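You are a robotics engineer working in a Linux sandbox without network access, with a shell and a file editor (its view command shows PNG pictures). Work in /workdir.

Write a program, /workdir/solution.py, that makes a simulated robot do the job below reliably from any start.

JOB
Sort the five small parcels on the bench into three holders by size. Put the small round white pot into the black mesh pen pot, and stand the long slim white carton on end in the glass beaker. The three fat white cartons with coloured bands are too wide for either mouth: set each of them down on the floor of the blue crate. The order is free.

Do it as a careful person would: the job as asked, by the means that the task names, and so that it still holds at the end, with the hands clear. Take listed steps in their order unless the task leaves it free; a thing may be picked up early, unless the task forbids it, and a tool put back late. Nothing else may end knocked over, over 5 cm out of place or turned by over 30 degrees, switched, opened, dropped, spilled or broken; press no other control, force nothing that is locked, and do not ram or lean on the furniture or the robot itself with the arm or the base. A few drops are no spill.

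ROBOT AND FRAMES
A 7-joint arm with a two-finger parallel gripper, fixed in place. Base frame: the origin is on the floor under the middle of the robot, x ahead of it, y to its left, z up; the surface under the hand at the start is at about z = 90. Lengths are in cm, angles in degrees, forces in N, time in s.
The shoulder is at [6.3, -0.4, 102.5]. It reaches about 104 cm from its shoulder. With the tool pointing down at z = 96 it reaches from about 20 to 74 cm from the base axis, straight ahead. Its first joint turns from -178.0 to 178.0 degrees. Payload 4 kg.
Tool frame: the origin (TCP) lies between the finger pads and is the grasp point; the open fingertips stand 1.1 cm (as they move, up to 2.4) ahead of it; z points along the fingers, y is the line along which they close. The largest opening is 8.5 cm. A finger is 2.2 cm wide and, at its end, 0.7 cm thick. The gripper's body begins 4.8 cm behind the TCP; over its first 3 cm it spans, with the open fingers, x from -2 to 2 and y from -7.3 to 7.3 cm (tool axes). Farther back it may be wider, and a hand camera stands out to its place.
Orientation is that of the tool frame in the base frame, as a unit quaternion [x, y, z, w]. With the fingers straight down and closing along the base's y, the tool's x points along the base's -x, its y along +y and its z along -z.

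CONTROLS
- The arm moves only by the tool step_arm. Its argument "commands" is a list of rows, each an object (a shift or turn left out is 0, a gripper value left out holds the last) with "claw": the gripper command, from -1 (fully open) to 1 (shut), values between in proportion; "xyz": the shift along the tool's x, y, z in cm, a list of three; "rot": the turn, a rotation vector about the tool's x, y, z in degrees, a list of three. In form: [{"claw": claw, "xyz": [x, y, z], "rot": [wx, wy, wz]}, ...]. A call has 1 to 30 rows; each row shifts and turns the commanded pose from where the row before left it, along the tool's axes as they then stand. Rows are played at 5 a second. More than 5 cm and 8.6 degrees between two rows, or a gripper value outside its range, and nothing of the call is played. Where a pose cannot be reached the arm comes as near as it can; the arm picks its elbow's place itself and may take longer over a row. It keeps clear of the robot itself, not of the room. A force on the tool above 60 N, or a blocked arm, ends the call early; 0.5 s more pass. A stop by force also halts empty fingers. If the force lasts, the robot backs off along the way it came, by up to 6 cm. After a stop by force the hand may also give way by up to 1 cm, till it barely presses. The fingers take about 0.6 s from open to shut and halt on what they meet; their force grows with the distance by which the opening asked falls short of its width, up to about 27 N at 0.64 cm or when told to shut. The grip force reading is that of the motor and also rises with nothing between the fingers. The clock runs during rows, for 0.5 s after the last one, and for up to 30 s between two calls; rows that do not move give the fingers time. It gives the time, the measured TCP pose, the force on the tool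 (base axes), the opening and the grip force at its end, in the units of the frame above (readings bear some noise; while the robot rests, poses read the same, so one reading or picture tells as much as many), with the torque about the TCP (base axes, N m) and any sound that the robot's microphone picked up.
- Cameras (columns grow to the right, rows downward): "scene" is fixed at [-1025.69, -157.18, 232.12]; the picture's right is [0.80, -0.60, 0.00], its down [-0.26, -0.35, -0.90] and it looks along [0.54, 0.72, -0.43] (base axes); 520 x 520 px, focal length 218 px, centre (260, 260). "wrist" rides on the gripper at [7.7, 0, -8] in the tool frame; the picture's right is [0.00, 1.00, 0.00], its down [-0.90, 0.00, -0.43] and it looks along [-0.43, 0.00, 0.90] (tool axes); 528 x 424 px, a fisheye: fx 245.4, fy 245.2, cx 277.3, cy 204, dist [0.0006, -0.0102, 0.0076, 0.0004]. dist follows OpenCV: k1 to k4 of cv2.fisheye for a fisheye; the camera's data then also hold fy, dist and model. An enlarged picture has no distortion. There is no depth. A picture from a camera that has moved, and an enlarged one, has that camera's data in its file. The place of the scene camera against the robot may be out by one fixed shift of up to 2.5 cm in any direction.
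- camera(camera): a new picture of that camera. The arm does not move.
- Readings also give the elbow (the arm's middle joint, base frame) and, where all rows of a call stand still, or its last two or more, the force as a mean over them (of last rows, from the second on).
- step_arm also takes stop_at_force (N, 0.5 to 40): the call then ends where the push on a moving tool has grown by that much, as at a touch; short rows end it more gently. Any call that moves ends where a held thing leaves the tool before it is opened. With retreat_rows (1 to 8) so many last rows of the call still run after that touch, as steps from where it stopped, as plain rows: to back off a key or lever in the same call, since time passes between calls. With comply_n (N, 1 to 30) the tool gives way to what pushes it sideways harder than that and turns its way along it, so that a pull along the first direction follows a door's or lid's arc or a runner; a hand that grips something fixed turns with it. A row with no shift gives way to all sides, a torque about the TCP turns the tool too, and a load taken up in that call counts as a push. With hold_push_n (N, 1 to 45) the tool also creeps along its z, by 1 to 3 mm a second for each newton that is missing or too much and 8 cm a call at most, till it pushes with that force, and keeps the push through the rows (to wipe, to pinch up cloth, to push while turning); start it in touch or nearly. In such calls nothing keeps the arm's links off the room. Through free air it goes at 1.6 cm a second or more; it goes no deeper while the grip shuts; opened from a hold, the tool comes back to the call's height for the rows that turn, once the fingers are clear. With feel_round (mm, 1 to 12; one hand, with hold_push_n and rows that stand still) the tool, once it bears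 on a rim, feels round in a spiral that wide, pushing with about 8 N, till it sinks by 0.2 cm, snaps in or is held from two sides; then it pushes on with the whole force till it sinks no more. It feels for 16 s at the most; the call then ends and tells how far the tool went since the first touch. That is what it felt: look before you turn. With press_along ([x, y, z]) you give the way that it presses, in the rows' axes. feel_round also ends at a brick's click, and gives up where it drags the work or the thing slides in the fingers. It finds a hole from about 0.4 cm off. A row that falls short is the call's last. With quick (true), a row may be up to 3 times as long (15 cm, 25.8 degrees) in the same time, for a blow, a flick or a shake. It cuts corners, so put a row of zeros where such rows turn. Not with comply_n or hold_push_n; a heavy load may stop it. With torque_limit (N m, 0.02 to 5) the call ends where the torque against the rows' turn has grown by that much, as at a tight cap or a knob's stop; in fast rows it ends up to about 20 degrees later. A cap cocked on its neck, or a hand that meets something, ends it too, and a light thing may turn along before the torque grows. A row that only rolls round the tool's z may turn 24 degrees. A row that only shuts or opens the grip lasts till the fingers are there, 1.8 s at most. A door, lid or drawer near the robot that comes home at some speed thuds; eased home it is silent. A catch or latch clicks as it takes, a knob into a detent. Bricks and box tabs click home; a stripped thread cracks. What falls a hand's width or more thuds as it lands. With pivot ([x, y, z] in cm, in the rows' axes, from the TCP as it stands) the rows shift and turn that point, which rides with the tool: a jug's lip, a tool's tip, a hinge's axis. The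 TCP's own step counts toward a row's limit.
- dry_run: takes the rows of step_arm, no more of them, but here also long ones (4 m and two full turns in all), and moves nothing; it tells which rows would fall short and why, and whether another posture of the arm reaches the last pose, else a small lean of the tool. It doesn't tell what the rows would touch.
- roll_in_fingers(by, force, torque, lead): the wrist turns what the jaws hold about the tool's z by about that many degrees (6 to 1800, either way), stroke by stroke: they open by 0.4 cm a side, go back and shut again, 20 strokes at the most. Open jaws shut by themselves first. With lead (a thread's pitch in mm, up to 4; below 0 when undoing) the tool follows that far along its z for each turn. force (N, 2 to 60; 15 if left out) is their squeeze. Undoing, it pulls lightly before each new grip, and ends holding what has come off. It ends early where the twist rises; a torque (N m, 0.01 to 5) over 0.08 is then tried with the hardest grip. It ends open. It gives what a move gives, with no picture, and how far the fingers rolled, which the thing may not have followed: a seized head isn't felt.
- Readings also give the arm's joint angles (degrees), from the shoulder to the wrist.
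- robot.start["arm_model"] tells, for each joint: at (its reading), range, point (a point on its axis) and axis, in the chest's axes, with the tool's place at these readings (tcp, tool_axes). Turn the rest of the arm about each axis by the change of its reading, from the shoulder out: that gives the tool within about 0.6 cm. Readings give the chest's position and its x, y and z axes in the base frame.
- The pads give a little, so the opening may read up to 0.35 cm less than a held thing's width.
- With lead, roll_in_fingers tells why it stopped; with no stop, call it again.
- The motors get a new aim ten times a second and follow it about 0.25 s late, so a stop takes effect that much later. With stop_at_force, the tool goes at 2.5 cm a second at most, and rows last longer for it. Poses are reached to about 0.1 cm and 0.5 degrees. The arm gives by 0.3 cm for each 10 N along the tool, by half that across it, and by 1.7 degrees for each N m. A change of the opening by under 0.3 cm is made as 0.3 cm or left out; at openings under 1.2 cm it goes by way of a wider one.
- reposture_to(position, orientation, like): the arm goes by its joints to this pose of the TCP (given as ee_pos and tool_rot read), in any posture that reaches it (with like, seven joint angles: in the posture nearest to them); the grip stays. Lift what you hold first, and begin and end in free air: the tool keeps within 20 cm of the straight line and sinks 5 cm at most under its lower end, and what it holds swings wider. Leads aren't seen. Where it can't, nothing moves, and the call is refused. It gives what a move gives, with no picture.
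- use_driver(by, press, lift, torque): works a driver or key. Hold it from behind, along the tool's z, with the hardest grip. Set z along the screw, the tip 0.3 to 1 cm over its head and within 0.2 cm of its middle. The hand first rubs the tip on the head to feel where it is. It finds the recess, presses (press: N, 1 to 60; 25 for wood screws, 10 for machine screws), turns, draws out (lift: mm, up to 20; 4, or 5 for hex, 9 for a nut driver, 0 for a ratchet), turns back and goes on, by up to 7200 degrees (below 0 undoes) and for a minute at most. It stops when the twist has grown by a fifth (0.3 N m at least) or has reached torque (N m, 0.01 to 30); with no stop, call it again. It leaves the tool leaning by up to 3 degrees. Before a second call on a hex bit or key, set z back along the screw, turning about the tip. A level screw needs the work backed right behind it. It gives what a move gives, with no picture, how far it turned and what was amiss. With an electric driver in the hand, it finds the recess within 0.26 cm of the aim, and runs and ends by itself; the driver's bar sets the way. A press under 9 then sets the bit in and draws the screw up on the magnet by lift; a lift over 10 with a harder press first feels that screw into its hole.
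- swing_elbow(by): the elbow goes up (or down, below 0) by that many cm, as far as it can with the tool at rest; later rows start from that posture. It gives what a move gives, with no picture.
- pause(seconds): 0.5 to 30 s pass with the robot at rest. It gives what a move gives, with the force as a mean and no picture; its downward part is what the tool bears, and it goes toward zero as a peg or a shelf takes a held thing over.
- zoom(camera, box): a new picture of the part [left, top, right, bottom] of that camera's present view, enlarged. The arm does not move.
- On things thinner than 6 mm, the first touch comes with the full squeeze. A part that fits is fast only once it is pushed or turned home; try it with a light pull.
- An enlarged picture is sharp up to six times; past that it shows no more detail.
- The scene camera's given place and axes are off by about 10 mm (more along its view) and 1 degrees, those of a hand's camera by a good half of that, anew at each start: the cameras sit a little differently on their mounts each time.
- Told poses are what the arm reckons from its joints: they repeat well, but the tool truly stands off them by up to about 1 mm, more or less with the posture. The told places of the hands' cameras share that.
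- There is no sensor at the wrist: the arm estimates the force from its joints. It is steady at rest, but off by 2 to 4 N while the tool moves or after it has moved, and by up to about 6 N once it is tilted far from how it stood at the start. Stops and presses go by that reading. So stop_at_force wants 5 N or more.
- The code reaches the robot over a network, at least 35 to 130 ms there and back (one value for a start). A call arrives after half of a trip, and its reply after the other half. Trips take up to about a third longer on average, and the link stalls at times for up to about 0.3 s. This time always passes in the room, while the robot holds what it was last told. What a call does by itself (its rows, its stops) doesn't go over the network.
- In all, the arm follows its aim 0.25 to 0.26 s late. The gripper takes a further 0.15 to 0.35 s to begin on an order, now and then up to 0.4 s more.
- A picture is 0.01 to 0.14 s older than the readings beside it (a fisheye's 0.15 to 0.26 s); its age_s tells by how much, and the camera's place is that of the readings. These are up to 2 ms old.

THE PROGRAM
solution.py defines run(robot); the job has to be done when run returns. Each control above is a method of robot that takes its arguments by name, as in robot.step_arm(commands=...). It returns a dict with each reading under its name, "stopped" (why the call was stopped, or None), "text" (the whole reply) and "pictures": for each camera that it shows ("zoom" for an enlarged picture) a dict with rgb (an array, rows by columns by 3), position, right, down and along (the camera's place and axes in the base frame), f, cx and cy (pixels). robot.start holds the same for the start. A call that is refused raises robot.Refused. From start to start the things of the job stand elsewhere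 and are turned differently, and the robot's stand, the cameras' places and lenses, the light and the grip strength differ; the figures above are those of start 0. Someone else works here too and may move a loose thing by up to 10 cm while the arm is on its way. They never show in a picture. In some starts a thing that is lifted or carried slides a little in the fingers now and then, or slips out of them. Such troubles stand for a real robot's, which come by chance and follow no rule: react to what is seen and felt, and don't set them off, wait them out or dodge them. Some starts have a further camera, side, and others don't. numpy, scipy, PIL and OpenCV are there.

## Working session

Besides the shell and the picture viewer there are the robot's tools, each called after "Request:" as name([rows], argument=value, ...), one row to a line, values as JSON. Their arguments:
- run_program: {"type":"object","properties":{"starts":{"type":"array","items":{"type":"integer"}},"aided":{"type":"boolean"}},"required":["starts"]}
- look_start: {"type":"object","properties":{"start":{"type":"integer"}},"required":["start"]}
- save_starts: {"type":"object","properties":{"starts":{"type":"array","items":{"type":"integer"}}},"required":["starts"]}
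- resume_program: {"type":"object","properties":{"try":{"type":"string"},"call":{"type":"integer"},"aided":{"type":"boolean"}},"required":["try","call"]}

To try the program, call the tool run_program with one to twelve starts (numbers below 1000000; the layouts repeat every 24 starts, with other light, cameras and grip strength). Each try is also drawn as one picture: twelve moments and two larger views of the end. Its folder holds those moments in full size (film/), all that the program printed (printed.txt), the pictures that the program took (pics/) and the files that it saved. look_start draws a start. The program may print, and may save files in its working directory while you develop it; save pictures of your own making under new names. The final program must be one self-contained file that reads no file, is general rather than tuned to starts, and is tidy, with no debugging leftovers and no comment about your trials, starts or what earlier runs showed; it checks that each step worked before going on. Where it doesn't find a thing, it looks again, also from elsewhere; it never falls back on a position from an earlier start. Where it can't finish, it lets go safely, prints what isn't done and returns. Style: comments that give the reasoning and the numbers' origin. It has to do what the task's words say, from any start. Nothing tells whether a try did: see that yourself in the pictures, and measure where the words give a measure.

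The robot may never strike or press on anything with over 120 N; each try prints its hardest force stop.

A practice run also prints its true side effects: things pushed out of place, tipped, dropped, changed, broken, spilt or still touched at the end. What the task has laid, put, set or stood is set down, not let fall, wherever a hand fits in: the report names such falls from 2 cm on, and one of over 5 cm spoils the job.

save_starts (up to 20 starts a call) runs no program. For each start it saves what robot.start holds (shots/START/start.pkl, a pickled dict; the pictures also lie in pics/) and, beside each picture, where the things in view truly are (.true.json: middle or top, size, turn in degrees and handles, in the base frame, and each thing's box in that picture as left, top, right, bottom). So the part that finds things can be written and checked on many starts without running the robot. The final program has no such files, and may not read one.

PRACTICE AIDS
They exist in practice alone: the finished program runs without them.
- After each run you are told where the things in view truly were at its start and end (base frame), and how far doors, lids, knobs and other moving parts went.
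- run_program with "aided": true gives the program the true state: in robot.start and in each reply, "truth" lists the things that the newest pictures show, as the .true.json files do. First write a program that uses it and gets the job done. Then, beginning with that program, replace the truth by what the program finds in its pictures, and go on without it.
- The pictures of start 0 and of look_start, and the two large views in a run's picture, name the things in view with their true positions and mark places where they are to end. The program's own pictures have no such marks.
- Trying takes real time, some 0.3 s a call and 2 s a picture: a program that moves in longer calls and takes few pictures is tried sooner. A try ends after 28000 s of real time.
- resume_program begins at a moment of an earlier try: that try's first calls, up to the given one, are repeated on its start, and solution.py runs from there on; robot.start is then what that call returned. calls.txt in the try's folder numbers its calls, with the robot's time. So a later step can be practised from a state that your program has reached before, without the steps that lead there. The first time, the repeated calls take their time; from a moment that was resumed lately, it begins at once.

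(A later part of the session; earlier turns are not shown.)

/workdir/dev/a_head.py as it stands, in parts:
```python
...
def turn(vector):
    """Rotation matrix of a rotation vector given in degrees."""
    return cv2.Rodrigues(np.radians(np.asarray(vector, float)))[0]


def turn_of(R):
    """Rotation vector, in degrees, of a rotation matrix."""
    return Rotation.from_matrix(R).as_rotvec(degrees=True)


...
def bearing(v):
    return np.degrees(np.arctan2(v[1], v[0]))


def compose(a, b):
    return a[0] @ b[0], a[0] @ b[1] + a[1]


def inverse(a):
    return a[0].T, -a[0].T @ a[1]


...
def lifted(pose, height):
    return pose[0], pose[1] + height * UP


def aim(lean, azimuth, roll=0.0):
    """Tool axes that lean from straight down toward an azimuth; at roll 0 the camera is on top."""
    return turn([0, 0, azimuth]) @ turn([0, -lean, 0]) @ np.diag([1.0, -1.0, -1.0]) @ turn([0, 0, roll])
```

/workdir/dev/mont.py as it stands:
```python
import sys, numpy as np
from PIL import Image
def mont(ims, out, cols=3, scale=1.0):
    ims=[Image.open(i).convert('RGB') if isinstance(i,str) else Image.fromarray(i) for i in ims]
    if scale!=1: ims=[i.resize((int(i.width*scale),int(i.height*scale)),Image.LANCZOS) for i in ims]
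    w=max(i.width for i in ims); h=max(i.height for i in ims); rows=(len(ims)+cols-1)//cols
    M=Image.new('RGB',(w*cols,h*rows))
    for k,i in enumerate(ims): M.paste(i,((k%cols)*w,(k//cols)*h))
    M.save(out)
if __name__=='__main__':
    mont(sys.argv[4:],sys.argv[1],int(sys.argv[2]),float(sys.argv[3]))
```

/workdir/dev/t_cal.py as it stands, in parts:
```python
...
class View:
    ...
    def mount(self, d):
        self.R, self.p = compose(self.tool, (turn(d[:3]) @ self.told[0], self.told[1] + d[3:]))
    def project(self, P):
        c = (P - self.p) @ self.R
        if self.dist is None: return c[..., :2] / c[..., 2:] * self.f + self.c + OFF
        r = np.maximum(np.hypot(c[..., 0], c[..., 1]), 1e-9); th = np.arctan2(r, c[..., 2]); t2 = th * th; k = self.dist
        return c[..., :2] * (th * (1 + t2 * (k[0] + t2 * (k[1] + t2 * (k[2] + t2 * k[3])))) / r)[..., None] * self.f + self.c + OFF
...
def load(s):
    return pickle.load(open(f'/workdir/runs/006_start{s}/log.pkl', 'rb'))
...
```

View /workdir/pics/a.png

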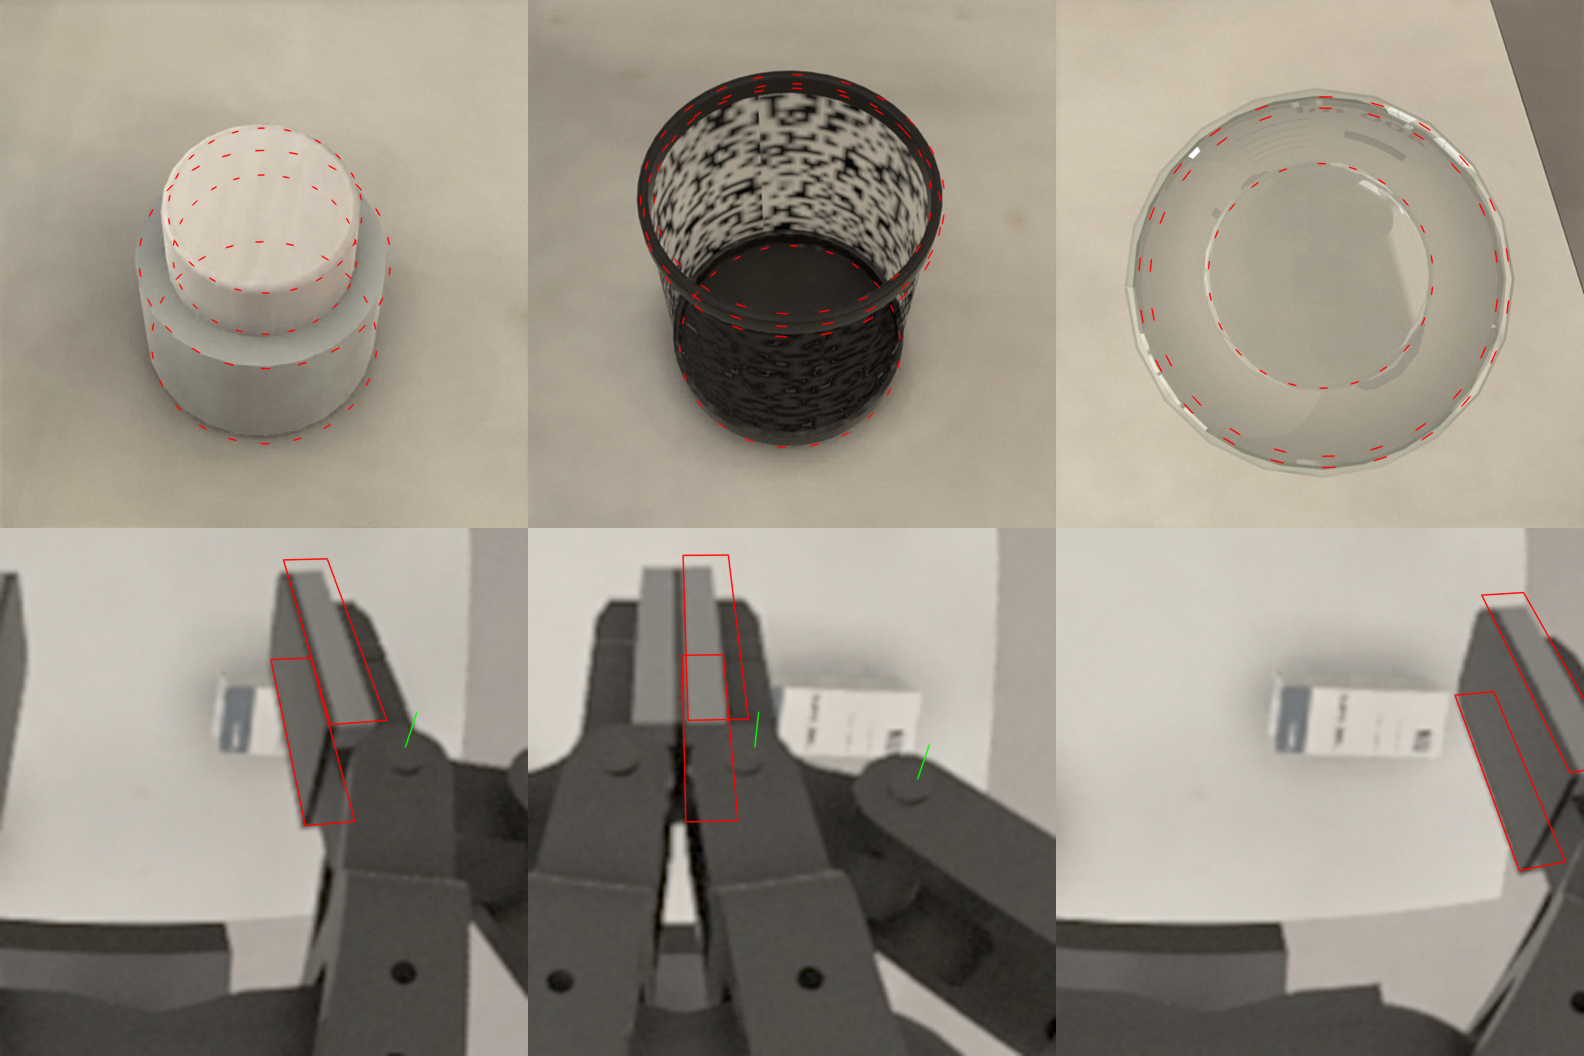

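```bash
cd /workdir && cat > dev/b_arm.py <<'EOF'


# ---------------------------------------------------------------- the arm

class Linkage:
    """Closed-form kinematics with the elbow straight above the shoulder-wrist line.

    A posture is (j1, j2, j4, j5, j6, j7); the third joint stays at zero. The arm's
    centimetre offsets are left out, which the margins on the joint ranges allow for.
    """

    def __init__(self, start):
        model = start["arm_model"]
        points = np.array(model["point"]) + start["chest position"]
        self.shoulder = np.append(points[0, :2], points[1, 2])
        self.upper = np.linalg.norm(points[3] - points[1])
        self.fore = np.linalg.norm(points[5] - points[3])
        self.hand = np.linalg.norm(np.array(model["tcp"]) - model["point"][5])
        self.low, self.high = np.array(model["range"])[[0, 1, 3, 4, 5, 6]].T + [[6], [-6]]
        # Stay off the stretched elbow and the straight wrist, where small moves need big swings.
        self.low[2], self.low[4] = 20.0, 12.0

    def solve(self, pose):
        """The posture that reaches a pose, joint ranges aside; None if it is out of reach."""
        R, p = pose
        w = p - self.hand * R[:, 2] - self.shoulder
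        a, b = self.upper, self.fore
        bend = (w @ w - a * a - b * b) / (2 * a * b)
        if abs(bend) > 1:
            return None
        j4 = np.arccos(bend)
        j2 = np.arctan2(np.hypot(w[0], w[1]), w[2]) - np.arctan2(b * np.sin(j4), a + b * bend)
        j1, j2, j4 = bearing(w), np.degrees(j2), np.degrees(j4)
        M = aim(180 - j2 - j4, j1).T @ R
        wrist = np.arctan2(M[1, 2], -M[0, 2]), np.arccos(np.clip(M[2, 2], -1, 1)), np.arctan2(M[2, 1], M[2, 0])
        return np.array([j1, j2, j4, *np.degrees(wrist)])

    def posture(self, pose):
        """As solve, but None also where a joint would be too near its end."""
        q = self.solve(pose)
        return q if q is not None and (q >= self.low).all() and (q <= self.high).all() else None

    def elbow(self, q):
        return self.shoulder + self.upper * aim(180 - q[1], q[0])[:, 2]

    def pose(self, q):
        fore = aim(180 - q[1] - q[2], q[0])
        R = fore @ turn([0, 0, -q[3]]) @ turn([0, -q[4], 0]) @ turn([0, 0, -q[5]])
        return R, self.elbow(q) + self.fore * fore[:, 2] + self.hand * R[:, 2]


def between(a, b, share):
    return a[0] @ turn(share * turn_of(a[0].T @ b[0])), a[1] + share * (b[1] - a[1])


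def rows_needed(a, b, shift=4.5, angle=7.5):
    """How many rows, unrounded, lie between two poses (a row may be 5 cm and 8.6 degrees)."""
    return max(np.linalg.norm(b[1] - a[1]) / shift, np.linalg.norm(turn_of(a[0].T @ b[0])) / angle)


class Arm:
    """The robot's controls, in terms of poses in the base frame."""

    def __init__(self, robot):
        self.robot = robot
        self.linkage = Linkage(robot.start)
        self.note(robot.start)

    def note(self, reply):
        self.reply = reply
        self.pose = Rotation.from_quat(reply["tool_rot"]).as_matrix(), np.array(reply["ee_pos"], float)
        self.joints = np.array(reply["joint angles"], float)
        self.width = reply["gripper_width"]

    def rows(self, poses):
        steps = [compose(inverse(a), b) for a, b in zip([self.pose] + poses, poses)]
        return [{"xyz": p.tolist(), "rot": turn_of(R).tolist()} for R, p in steps]

    def follow(self, path, speed=4.5, **options):
        """Run through poses at about speed cm a row; False if something stopped the arm."""
        path = [self.pose] + list(path)
        marks = np.cumsum([0] + [rows_needed(a, b, speed) + 1e-6 for a, b in zip(path, path[1:])])
        calls = int(marks[-1] / 26) + 1
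        for call in range(calls):
            # Each call starts and ends gently, so that a held thing is not jerked.
            length = marks[-1] / calls
            pace = np.array([0.3, 0.7] + [1.0] * int(length) + [0.7, 0.3] if length > 2 else [1.0] * int(length + 1))
            at = np.interp(length * (call + np.cumsum(pace) / pace.sum()), marks, np.arange(len(path)))
            poses = [between(path[min(int(s), len(path) - 2)], path[min(int(s), len(path) - 2) + 1], s - min(int(s), len(path) - 2)) for s in at]
            self.note(self.robot.step_arm(commands=self.rows(poses), **options))
            if self.reply["stopped"] or rows_needed(self.pose, poses[-1]) > 0.4:
                return False
        return True

    def open_to(self, width):
        claw = float(np.clip(1 - 2 * width / 8.5, -1, 1))
        self.note(self.robot.step_arm(commands=[{"claw": claw}] * 3))
EOF
cat > dev/p4.py <<'EOF'
def run(robot):
    arm = Arm(robot); L = arm.linkage; truth = {}
    def upd(r):
        for t in r.get('truth', []):
            if 'centre' in t: truth[t['name']] = t
    def say(n, goal=None):
        print(n, arm.pose[1], arm.joints, 'F', arm.reply['force'], arm.reply['stopped'], '' if goal is None else ('err', (arm.pose[1] - goal[1]).round(2), turn_of(goal[0].T @ arm.pose[0]).round(2)), 'w', arm.width)
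    def swing(goal, j7=None):
        a, b = L.solve(arm.pose), L.solve(goal)
        a[5] += 360 * round((arm.joints[6] - a[5]) / 360)
        if j7 is not None: b[5] += 360 * round((j7 - b[5]) / 360)
        ok = arm.follow([L.pose(a + s * (b - a)) for s in np.linspace(0, 1, 30)[1:]])
        print('plan', b.round(0), ok); say('swing', goal)
    swing((aim(20, 0), np.array([45, 0, 122.]))); upd(robot.camera(camera='wrist'))
    for name, ws in (('pen pot', [5.2, 4.6, 4.0, 3.5, 3.0, 2.0]), ('beaker', [5.0, 4.0, 3.0])):
        c = np.array(truth[name]['centre']); top = truth[name]['foot_top_z'][1]; az = bearing(c - L.shoulder)
        for w in ws:
            s = (w / 2 - .57) / 5.75; tip = 1.1 + 5.75 * np.sqrt(1 - s * s) - 4.4
            c = np.array(truth[name]['centre'])
            g = aim(0, az), np.array([c[0], c[1], top + tip + 1.5])
            if w == ws[0]: swing(lifted(g, 5))
            arm.follow([g]); arm.open_to(w)
            arm.follow([lifted(g, -7.5)], 0.15, stop_at_force=6)
            print(name, w, arm.width, 'depth %.2f' % (top - arm.pose[1][2] + tip), arm.reply['force'], str(arm.reply['stopped'])[:50])
            arm.follow([lifted(g, 3)]); upd(robot.camera(camera='wrist')); print(truth[name]['centre'])
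    swing((aim(20, 0), np.array([45, 0, 122.])))
    g = aim(45, 180), np.array([42, 0, 112.])
    swing(g, 180); swing(lifted(g, -6), 180); swing((aim(45, 190), g[1]), 180)
    swing((aim(20, 0), np.array([45, 0, 122.])))
    g = aim(45, 0, 180), np.array([80, 0, 112.]); swing(g, 180)
    swing((aim(20, 0), np.array([45, 0, 122.])))
    g = aim(50, 90), np.array([45, 0, 108.]); swing(g)
    swing((aim(20, 0), np.array([45, 0, 122.])))
    swing((aim(0, 55), np.array([40, 50, 112.])))
    swing((aim(0, -30), np.array([25, -15, 108.])))
EOF
cat dev/a_head.py dev/b_arm.py dev/p4.py > solution.py; python3 - <<'EOF'
import pickle
exec(open('/workdir/solution.py').read())
st=pickle.load(open('/workdir/shots/0/start.pkl','rb')); L=Linkage(st); print(L.upper,L.fore,L.hand,L.shoulder)
for R,p in[(aim(80,30),[45,15,135]),(aim(10,0,60),[40,5,110])]:
    q=L.solve((R,np.array(p,float))); print(q.round(1), L.pose(q)[1], abs(L.pose(q)[0]-R).max())
EOF
```

```text
42.079131407385304 31.44888710272591 30.9500032310176 [ 6.0000e+00 -1.0000e-02  1.0248e+02]
[ -1.  -26.6 116.1 -70.4  32.6  73. ] [ 45.  15. 135.] 2.7755575615628914e-16
[  9.9  -2.9 100.3   1.8  72.8 -70.3] [ 40.   5. 110.] 2.220446049250313e-16
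```

Request:
run_program(starts=[3], aided=true)

```text
start 3: the program ran to its end; ended at 130 s after 62 calls; force stops 4, the hardest at 63 N; side effects: none; picture: runs/007_start3/film.png
truly, at the start (base frame, cm): weighing pot middle [49.1, 9.3, 92.6], turned -84.0 degrees; pen pot middle [61.6, 26.9, 94.9], turned 27.0 degrees; tube cap box middle [34.8, -15.6, 92.0], turned -65.0 degrees; beaker middle [63.2, 7.8, 95.5], turned 30.0 degrees; sealing ring box middle [44.3, 20.9, 94.2], turned -65.0 degrees; incoming sample crate top [40.4, 45.0, 90.5], turned 0.0 degrees; lens tissue box middle [33.5, 16.0, 94.2], turned 72.0 degrees; syringe filter box middle [46.9, -1.0, 94.2], turned 25.0 degrees; incoming sample crate middle [40.4, 45.0, 93.5], turned -90.0 degrees
truly, at the end (base frame, cm): weighing pot middle [49.1, 9.3, 92.6], turned -84.0 degrees; pen pot middle [60.1, 32.9, 94.9], turned 29.0 degrees; tube cap box middle [34.8, -15.6, 92.0], turned -65.0 degrees; beaker middle [63.2, 7.8, 95.5], turned 30.0 degrees; sealing ring box middle [44.3, 20.9, 94.2], turned -65.0 degrees; incoming sample crate top [40.4, 45.0, 90.5], turned 0.0 degrees; lens tissue box middle [33.5, 16.0, 94.2], turned 72.0 degrees; syringe filter box middle [46.9, -1.0, 94.2], turned 25.0 degrees
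ped in row 19: the force on the tool changed b
[63.2, 7.8, 95.5]
plan [ 0. -3. 81.  0. 82.  0.] True
swing [ 4.5100e+01 -9.0000e-02  1.2199e+02] [10.3 -3.3 10.3 81.2  0.1 82.2  0.2] F [0.6, 2.8, -2.1] None ('err', array([ 0.1 , -0.09, -0.01]), array([ 0.47, -0.08, -0.03])) w 2.96
plan [ -0.  39.  53.  -0. 133. 180.] False
swing [ 4.2690e+01 -7.0000e-02  1.1314e+02] [ -1.2  26.7  -1.5  61.8   0.4 117.6 127.1] F [1.4, 0.8, -1.0] None ('err', array([ 0.69, -0.07,  1.14]), array([ -8.92, -17.47,  52.07])) w 2.96
plan [ -0.  40.  62.  -0. 123. 180.] False
swing [ 4.2580e+01 -6.0000e-02  1.1242e+02] [  2.6  27.1   5.3  62.8  -1.5 117.3 135.5] F [1.2, -0.9, -0.6] None ('err', array([ 0.58, -0.06,  6.42]), array([ -7.46, -16.77,  46.45])) w 2.96
plan [  4.  39.  54.   6. 132. 188.] False
swing [ 4.2520e+01 -5.0000e-02  1.1246e+02] [  2.2  27.1   4.7  62.8  -1.4 117.4 137.2] F [-0.2, -0.5, -1.7] None ('err', array([ 0.52, -0.05,  0.46]), array([-12.92, -14.58,  52.61])) w 2.96
plan [ 0. -3. 81.  0. 82.  0.] True
swing [4.5000e+01 2.0000e-02 1.2199e+02] [16.8 -3.7 15.5 81.5  1.4 82.2 -1. ] F [1.1, 2.4, -2.4] None ('err', array([ 0.  ,  0.02, -0.01]), array([ 0.02, -0.08, -0.11])) w 2.96
plan [  0.  30.  69.   0.  36. 180.] True
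swing [8.0030e+01 2.0000e-02 1.1193e+02] [ -6.4  30.9 -11.4  68.4  10.9  36.7 173.2] F [0.3, 2.6, -2.0] None ('err', array([ 0.03,  0.02, -0.07]), array([ 0.02,  0.33, -0.26])) w 2.96
plan [ 0. -3. 81.  0. 82.  0.] True
swing [ 4.4980e+01 -2.0000e-02  1.2186e+02] [ 5.2 -3.5  5.1 81.7  0.2 81.7  0. ] F [0.0, 2.5, -2.0] None ('err', array([-0.02, -0.02, -0.14]), array([0.11, 0.04, 0.02])) w 2.96
plan [-31.  24.  91. -41.  95. 129.] True
swing [4.5080e+01 5.0000e-02 1.0801e+02] [-26.   23.7   7.9  91.  -43.1  97.2 131.3] F [-0.8, 1.2, -1.0] None ('err', array([0.08, 0.05, 0.01]), array([-0.19,  0.05, -0.36])) w 2.96
plan [ 0. -3. 81.  0. 82.  0.] True
swing [ 4.5050e+01 -6.0000e-02  1.2203e+02] [ 7.3 -3.1  6.9 80.8  0.7 82.5 -0.3] F [0.3, 2.4, -1.7] None ('err', array([ 0.05, -0.06,  0.03]), array([-0.23, -0.3 , -0.04])) w 2.96
plan [ 56.  49.  17.   0. 114.  -1.] True
swing [ 39.92  50.01 112.05] [ 54.5  48.9  -8.3  17.4   6.8 113.7  -2.2] F [0.1, 1.9, -2.3] None ('err', array([-0.08,  0.01,  0.05]), array([-0.  ,  0.26, -0.03])) w 2.96
plan [-38.  -9. 109.   0.  81.   8.] True
swing [ 25.04 -14.96 108.09] [-17.  -10.3  17.1 108.8   3.1  81.1   3.4] F [1.6, 2.2, -1.1] None ('err', array([0.04, 0.04, 0.09]), array([-0.11,  0.03,  0.02])) w 2.96
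```

```bash
cd /workdir; cut -c1-230 $(ls -d runs/* | tail -1)/printed.txt
```

```text
plan [ 0. -3. 81.  0. 82.  0.] True
swing [4.5040e+01 1.0000e-02 1.2201e+02] [22.1 -3.9 20.1 81.6  2.1 82.1 -1.8] F [1.3, 2.2, -1.0] None ('err', array([0.04, 0.01, 0.01]), array([-0.13,  0.04,  0.09])) w 8.53
plan [ 26.  49.  24.   0. 107.  -0.] False
swing [ 62.26  25.82 109.39] [ 28.4  43.6  16.2  33.5 -13.5  99.6   3.2] F [-11.3, -23.1, -3.8] None ('err', array([ 0.66, -1.08,  1.01]), array([1.67, 4.5 , 2.95])) w 8.53
pen pot 5.2 5.2 depth -2.41 [-0.1, 0.3, 0.1] stopped in row 11: the force on the tool changed b
[60.1, 32.9, 94.9]
pen pot 4.6 4.62 depth -3.04 [0.6, 1.3, -1.1] stopped in row 10: the force on the tool changed b
[60.1, 32.9, 94.9]
pen pot 4.0 4.56 depth -3.20 [0.5, 1.2, 0.5] stopped in row 7: the force on the tool changed by
[60.1, 32.9, 94.9]
pen pot 3.5 3.47 depth -3.46 [0.1, -1.3, -1.4] stopped in row 15: the force on the tool changed b
[60.1, 32.9, 94.9]
pen pot 3.0 2.96 depth -4.25 [0.1, -0.8, -0.6] stopped in row 7: the force on the tool changed by
[60.1, 32.9, 94.9]
pen pot 2.0 1.97 depth -3.58 [0.0, -2.3, -1.6] stopped in row 8: the force on the tool changed by
[60.1, 32.9, 94.9]
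plan [  8.  40.  40.   0. 100.  -0.] False
swing [ 63.89   9.46 110.52] [ 13.8  44.8  11.7  28.5  -5.1 109.1   4.6] F [0.9, 2.9, -2.0] None ('err', array([0.69, 1.66, 0.9 ]), array([-3.31, -2.06, -3.72])) w 1.97
beaker 5.0 4.96 depth 0.62 [0.7, 0.5, 0.1] stopped in row 21: the force on the tool changed b
[63.2, 7.8, 95.5]
beaker 4.0 3.94 depth 3.92 [-0.9, 2.6, 1.1] stopped in row 17: the force on the tool changed b
[63.2, 7.8, 95.5]
beaker 3.0 2.96 depth 4.17 [0.5, 1.1, -0.5] stopped in row 19: the force on the tool changed b
[63.2, 7.8, 95.5]
plan [ 0. -3. 81.  0. 82.  0.] True
swing [ 4.5100e+01 -9.0000e-02  1.2199e+02] [10.3 -3.3 10.3 81.2  0.1 82.2  0.2] F [0.6, 2.8, -2.1] None ('err', array([ 0.1 , -0.09, -0.01]), array([ 0.47, -0.08, -0.03])) w 2.96
plan [ -0.  39.  53.  -0. 133. 180.] False
swing [ 4.2690e+01 -7.0000e-02  1.1314e+02] [ -1.2  26.7  -1.5  61.8   0.4 117.6 127.1] F [1.4, 0.8, -1.0] None ('err', array([ 0.69, -0.07,  1.14]), array([ -8.92, -17.47,  52.07])) w 2.96
plan [ -0.  40.  62.  -0. 123. 180.] False
swing [ 4.2580e+01 -6.0000e-02  1.1242e+02] [  2.6  27.1   5.3  62.8  -1.5 117.3 135.5] F [1.2, -0.9, -0.6] None ('err', array([ 0.58, -0.06,  6.42]), array([ -7.46, -16.77,  46.45])) w 2.96
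plan [  4.  39.  54.   6. 132. 188.] False
swing [ 4.2520e+01 -5.0000e-02  1.1246e+02] [  2.2  27.1   4.7  62.8  -1.4 117.4 137.2] F [-0.2, -0.5, -1.7] None ('err', array([ 0.52, -0.05,  0.46]), array([-12.92, -14.58,  52.61])) w 2.96
plan [ 0. -3. 81.  0. 82.  0.] True
swing [4.5000e+01 2.0000e-02 1.2199e+02] [16.8 -3.7 15.5 81.5  1.4 82.2 -1. ] F [1.1, 2.4, -2.4] None ('err', array([ 0.  ,  0.02, -0.01]), array([ 0.02, -0.08, -0.11])) w 2.96
plan [  0.  30.  69.   0.  36. 180.] True
swing [8.0030e+01 2.0000e-02 1.1193e+02] [ -6.4  30.9 -11.4  68.4  10.9  36.7 173.2] F [0.3, 2.6, -2.0] None ('err', array([ 0.03,  0.02, -0.07]), array([ 0.02,  0.33, -0.26])) w 2.96
plan [ 0. -3. 81.  0. 82.  0.] True
swing [ 4.4980e+01 -2.0000e-02  1.2186e+02] [ 5.2 -3.5  5.1 81.7  0.2 81.7  0. ] F [0.0, 2.5, -2.0] None ('err', array([-0.02, -0.02, -0.14]), array([0.11, 0.04, 0.02])) w 2.96
plan [-31.  24.  91. -41.  95. 129.] True
swing [4.5080e+01 5.0000e-02 1.0801e+02] [-26.   23.7   7.9  91.  -43.1  97.2 131.3] F [-0.8, 1.2, -1.0] None ('err', array([0.08, 0.05, 0.01]), array([-0.19,  0.05, -0.36])) w 2.96
plan [ 0. -3. 81.  0. 82.  0.] True
swing [ 4.5050e+01 -6.0000e-02  1.2203e+02] [ 7.3 -3.1  6.9 80.8  0.7 82.5 -0.3] F [0.3, 2.4, -1.7] None ('err', array([ 0.05, -0.06,  0.03]), array([-0.23, -0.3 , -0.04])) w 2.96
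plan [ 56.  49.  17.   0. 114.  -1.] True
swing [ 39.92  50.01 112.05] [ 54.5  48.9  -8.3  17.4   6.8 113.7  -2.2] F [0.1, 1.9, -2.3] None ('err', array([-0.08,  0.01,  0.05]), array([-0.  ,  0.26, -0.03])) w 2.96
plan [-38.  -9. 109.   0.  81.   8.] True
swing [ 25.04 -14.96 108.09] [-17.  -10.3  17.1 108.8   3.1  81.1   3.4] F [1.6, 2.2, -1.1] None ('err', array([0.04, 0.04, 0.09]), array([-0.11,  0.03,  0.02])) w 2.96
```

```bash
cd /workdir; python3 - <<'EOF'
import pickle,json,glob
for s in range(24,36):
    t=pickle.load(open(f'runs/006_start{s}/log.pkl','rb'))[-1][3]
    print(s,{k[:14]:(v['centre'],v['size'] if s==24 else '') for k,v in t.items() if k not in('lens tissue box','sealing ring box','syringe filter box','tube cap box','weighing pot','pen pot','beaker') and v['centre'][0]>0 and (s==24 or 'det' in k or 'crate' in k)})
for s in range(24):
    for c in ('scene','side'):
        try: t=json.load(open(f'shots/{s}/pics/000_{c}.true.json'))
        except: continue
        b=[x['box'] for x in t['things'] if 'box' in x and abs(x.get('centre',x.get('top'))[0])<200]
        if b: print(s,c,json.load(open(f'shots/{s}/pics/000_{c}.json'))['f'],len(b),b[0],end='; ')
EOF
grep -n "stop" runs/007_start3/calls.txt | head -5
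```

```text
24 {'incoming sampl': ([38.0, 47.0, 93.5], [36.0, 26.0, 7.0]), 'laminated log ': ([100.9, -16.5, 128.0], [21.5, 30.0, 0.1]), 'spare detector': ([76.9, 40.0, 105.0], [40.0, 36.3, 30.0])}
25 {'incoming sampl': ([43.5, 40.0, 93.5], ''), 'spare detector': ([86.9, 45.0, 105.0], '')}
26 {'incoming sampl': ([43.0, 59.8, 93.5], ''), 'spare detector': ([81.9, 50.0, 105.0], '')}
27 {'incoming sampl': ([40.4, 45.0, 93.5], ''), 'spare detector': ([86.9, 50.0, 105.0], '')}
28 {'incoming sampl': ([38.0, 38.7, 93.5], ''), 'spare detector': ([76.9, 40.0, 105.0], '')}
29 {'incoming sampl': ([43.0, 51.7, 93.5], ''), 'spare detector': ([81.9, 50.0, 105.0], '')}
30 {'spare detector': ([86.9, 55.0, 105.0], ''), 'incoming sampl': ([48.0, 62.6, 93.5], '')}
31 {'incoming sampl': ([43.8, 35.0, 93.5], ''), 'spare detector': ([76.9, 40.0, 105.0], '')}
32 {'incoming sampl': ([43.0, 34.2, 93.5], '')}
33 {'incoming sampl': ([46.0, 45.0, 93.5], ''), 'spare detector': ([81.9, 50.0, 105.0], '')}
34 {'incoming sampl': ([43.0, 36.4, 93.5], ''), 'spare detector': ([81.9, 45.0, 105.0], '')}
35 {'incoming sampl': ([53.0, 38.7, 93.5], '')}
0 scene 218.2 1 [466, 184, 485, 194]; 1 scene 234.3 7 [235, 163, 247, 179]; 2 scene 199.7 7 [294, 146, 308, 165]; 3 scene 254.1 8 [271, 232, 283, 246]; 4 scene 219.5 8 [314, 283, 329, 301]; 5 scene 224.1 8 [262, 310, 275, 328]; 6 scene 199.7 7 [177, 268, 195, 285]; 7 scene 208.8 7 [248, 286, 260, 302]; 9 scene 217.0 7 [241, 223, 254, 240]; 10 scene 237.3 8 [254, 311, 269, 331]; 11 scene 222.9 8 [217, 283, 230, 300]; 12 scene 242.3 8 [333, 266, 350, 285]; 13 scene 375.6 7 [374, 362, 389, 379]; 14 scene 259.9 7 [252, 223, 265, 241]; 15 scene 238.5 7 [307, 190, 320, 206]; 16 scene 174.3 7 [222, 169, 233, 185]; 17 scene 212.3 8 [205, 271, 219, 288]; 18 scene 211.7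 8 [261, 314, 271, 329]; 19 scene 229.2 7 [232, 291, 249, 312]; 20 scene 389.6 8 [200, 382, 211, 397]; 22 scene 232.1 7 [246, 212, 259, 229]; 23 scene 714.3 5 [254, 238, 279, 261]; 
```

```bash
cd /workdir && cat > dev/p5.py <<'EOF'
def run(robot):
    arm = Arm(robot); L = arm.linkage
    def swing(goal):
        a, b = L.solve(arm.pose), L.solve(goal)
        arm.follow([L.pose(a + s * (b - a)) for s in np.linspace(0, 1, 30)[1:]])
    S = robot.start['pictures']['scene']; print(S['along'], S['position'])
    az = bearing(S['along'])
    for g in [(aim(0, az - 90), np.array([45, -10, 118.])), (aim(0, az), np.array([45, -10, 118.]))]:
        swing(g)
        d = g[1] + [0, 0, 12] - S['position']; u = S['f'] * d @ S['right'] / (d @ S['along']) + S['cx']; v = S['f'] * d @ S['down'] / (d @ S['along']) + S['cy']
        print(u, v, np.linalg.norm(d))
        robot.zoom(camera='scene', box=[int(u - 40), int(v - 40), int(u + 40), int(v + 40)])
EOF
cat dev/a_head.py dev/b_arm.py dev/p5.py > solution.py
```

```text
(no output)
```

Request:
run_program(starts=[23], aided=true)

```text
start 23: the program ran to its end; ended at 17 s after 5 calls; force stops 0; side effects: none; picture: runs/008_start23/film.png
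truly, at the start (base frame, cm): weighing pot middle [90.5, 16.1, 92.6], turned -134.0 degrees; pen pot middle [73.7, 21.0, 94.9], turned 150.0 degrees; tube cap box middle [58.2, -7.3, 92.0], turned -152.0 degrees; beaker middle [85.2, -10.4, 95.5], turned -109.0 degrees; sealing ring box middle [55.1, 27.7, 94.2], turned -113.0 degrees; incoming sample crate top [53.0, 60.5, 90.5], turned 0.0 degrees; lens tissue box middle [44.5, 27.4, 94.2], turned -151.0 degrees; syringe filter box middle [38.5, 15.7, 94.2], turned 133.0 degrees
truly, at the end (base frame, cm): weighing pot middle [90.5, 16.1, 92.6], turned -134.0 degrees; pen pot middle [73.7, 21.0, 94.9], turned 150.0 degrees; tube cap box middle [58.2, -7.3, 92.0], turned -152.0 degrees; beaker middle [85.2, -10.4, 95.5], turned -109.0 degrees; sealing ring box middle [55.1, 27.7, 94.2], turned -113.0 degrees; incoming sample crate top [53.0, 60.5, 90.5], turned 0.0 degrees; lens tissue box middle [44.5, 27.4, 94.2], turned -151.0 degrees; syringe filter box middle [38.5, 15.7, 94.2], turned 133.0 degrees
[-0.1443 -0.8434 -0.5175] [ 94.85 216.67 222.47]
291.6155453054113 141.49245050579918 249.8299667774064
291.6155453054113 141.49245050579918 249.8299667774064
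```

```bash
cd /workdir; D=$(ls -d runs/* | tail -1); python3 dev/mont.py pics/a.png 2 1.3 $D/pics/*zoom.png; cat $D/pics/*zoom.json
```

```text
{"position": [94.85, 216.67, 222.47], "right": [-0.9857, 0.1687, 0.0], "down": [0.0873, 0.5101, -0.8557], "along": [-0.1443, -0.8434, -0.5175], "f": 4643.2, "cx": 58.5, "cy": 1033.5, "age_s": 0.063}{"position": [94.85, 216.67, 222.47], "right": [-0.9857, 0.1687, 0.0], "down": [0.0873, 0.5101, -0.8557], "along": [-0.1443, -0.8434, -0.5175], "f": 4643.2, "cx": 58.5, "cy": 1033.5, "age_s": 0.074}
```

View /workdir/pics/a.png

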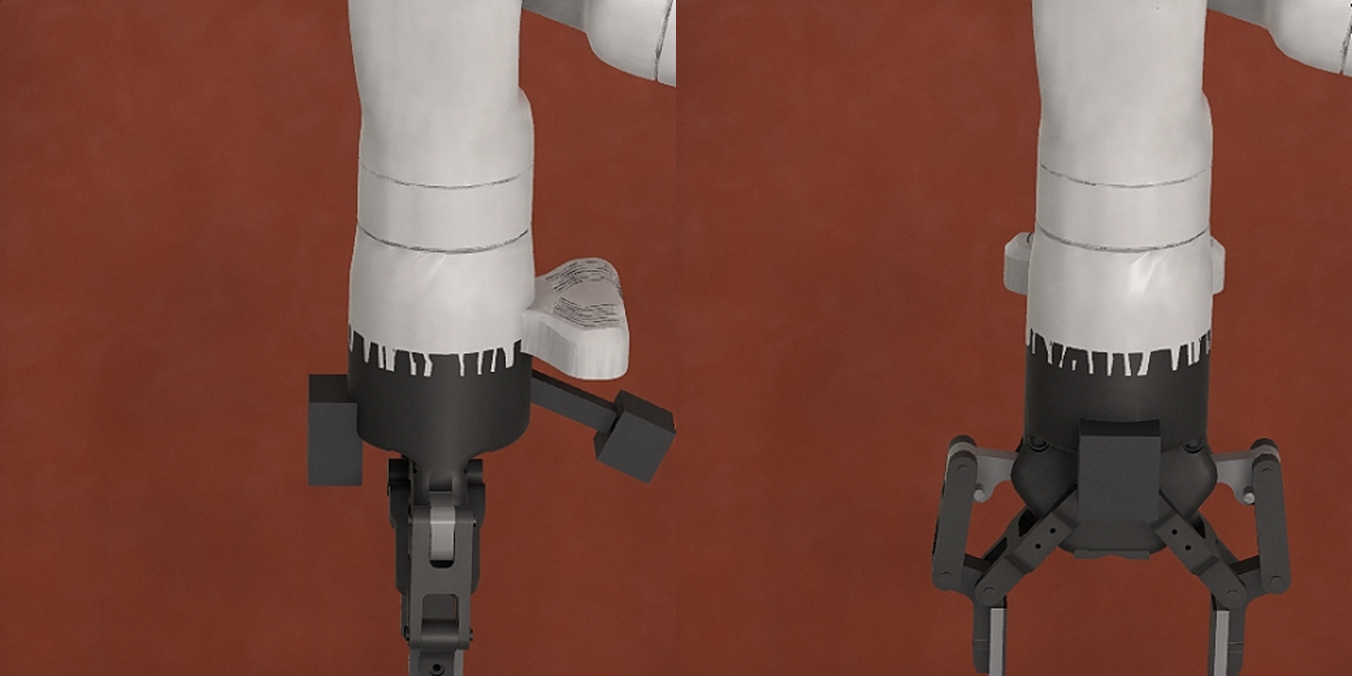

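```bash
cd /workdir && cat > dev/t_face.py <<'EOF'
import sys; sys.path.insert(0,'/workdir/dev')
import t_cal as T
from t_cal import *
from mont import mont
T.OFF=-0.5
C=pickle.load(open('dev/cal.pkl','rb')); out=[]
def rect(v,t,z,half,res):
    g=np.arange(-half,half,res); X,Y=np.meshgrid(g,-g); R=turn([0,0,t['yaw']])
    P=np.stack([X,Y,0*X],-1)@R.T+[*t['centre'][:2],z]
    return cv2.remap(v.rgb,v.project(P).astype(np.float32),None,cv2.INTER_LINEAR)
for s in (25,31):
    for l in load(s):
        n=l[0][:-2]
        if l[0].endswith('box_z'):
            v=View(l[2],l[1]); v.mount(C[s]); t=l[3][n]; out.append(rect(v,t,t['foot_top_z'][1],6,0.05))
        if l[0]=='B':
            v=View(l[2],l[1]); v.mount(C[s]); t=l[3]['incoming sample crate']; im=rect(v,t,97,24,0.2); cv2.rectangle(im,(30,55),(210,185),(255,0,0)); out.append(im)
            out.append(cv2.resize(v.rgb,(299,240))[:,30:270])
mont(out,'pics/a.png',6)
EOF
python3 dev/t_face.py
```

```text
(no output)
```

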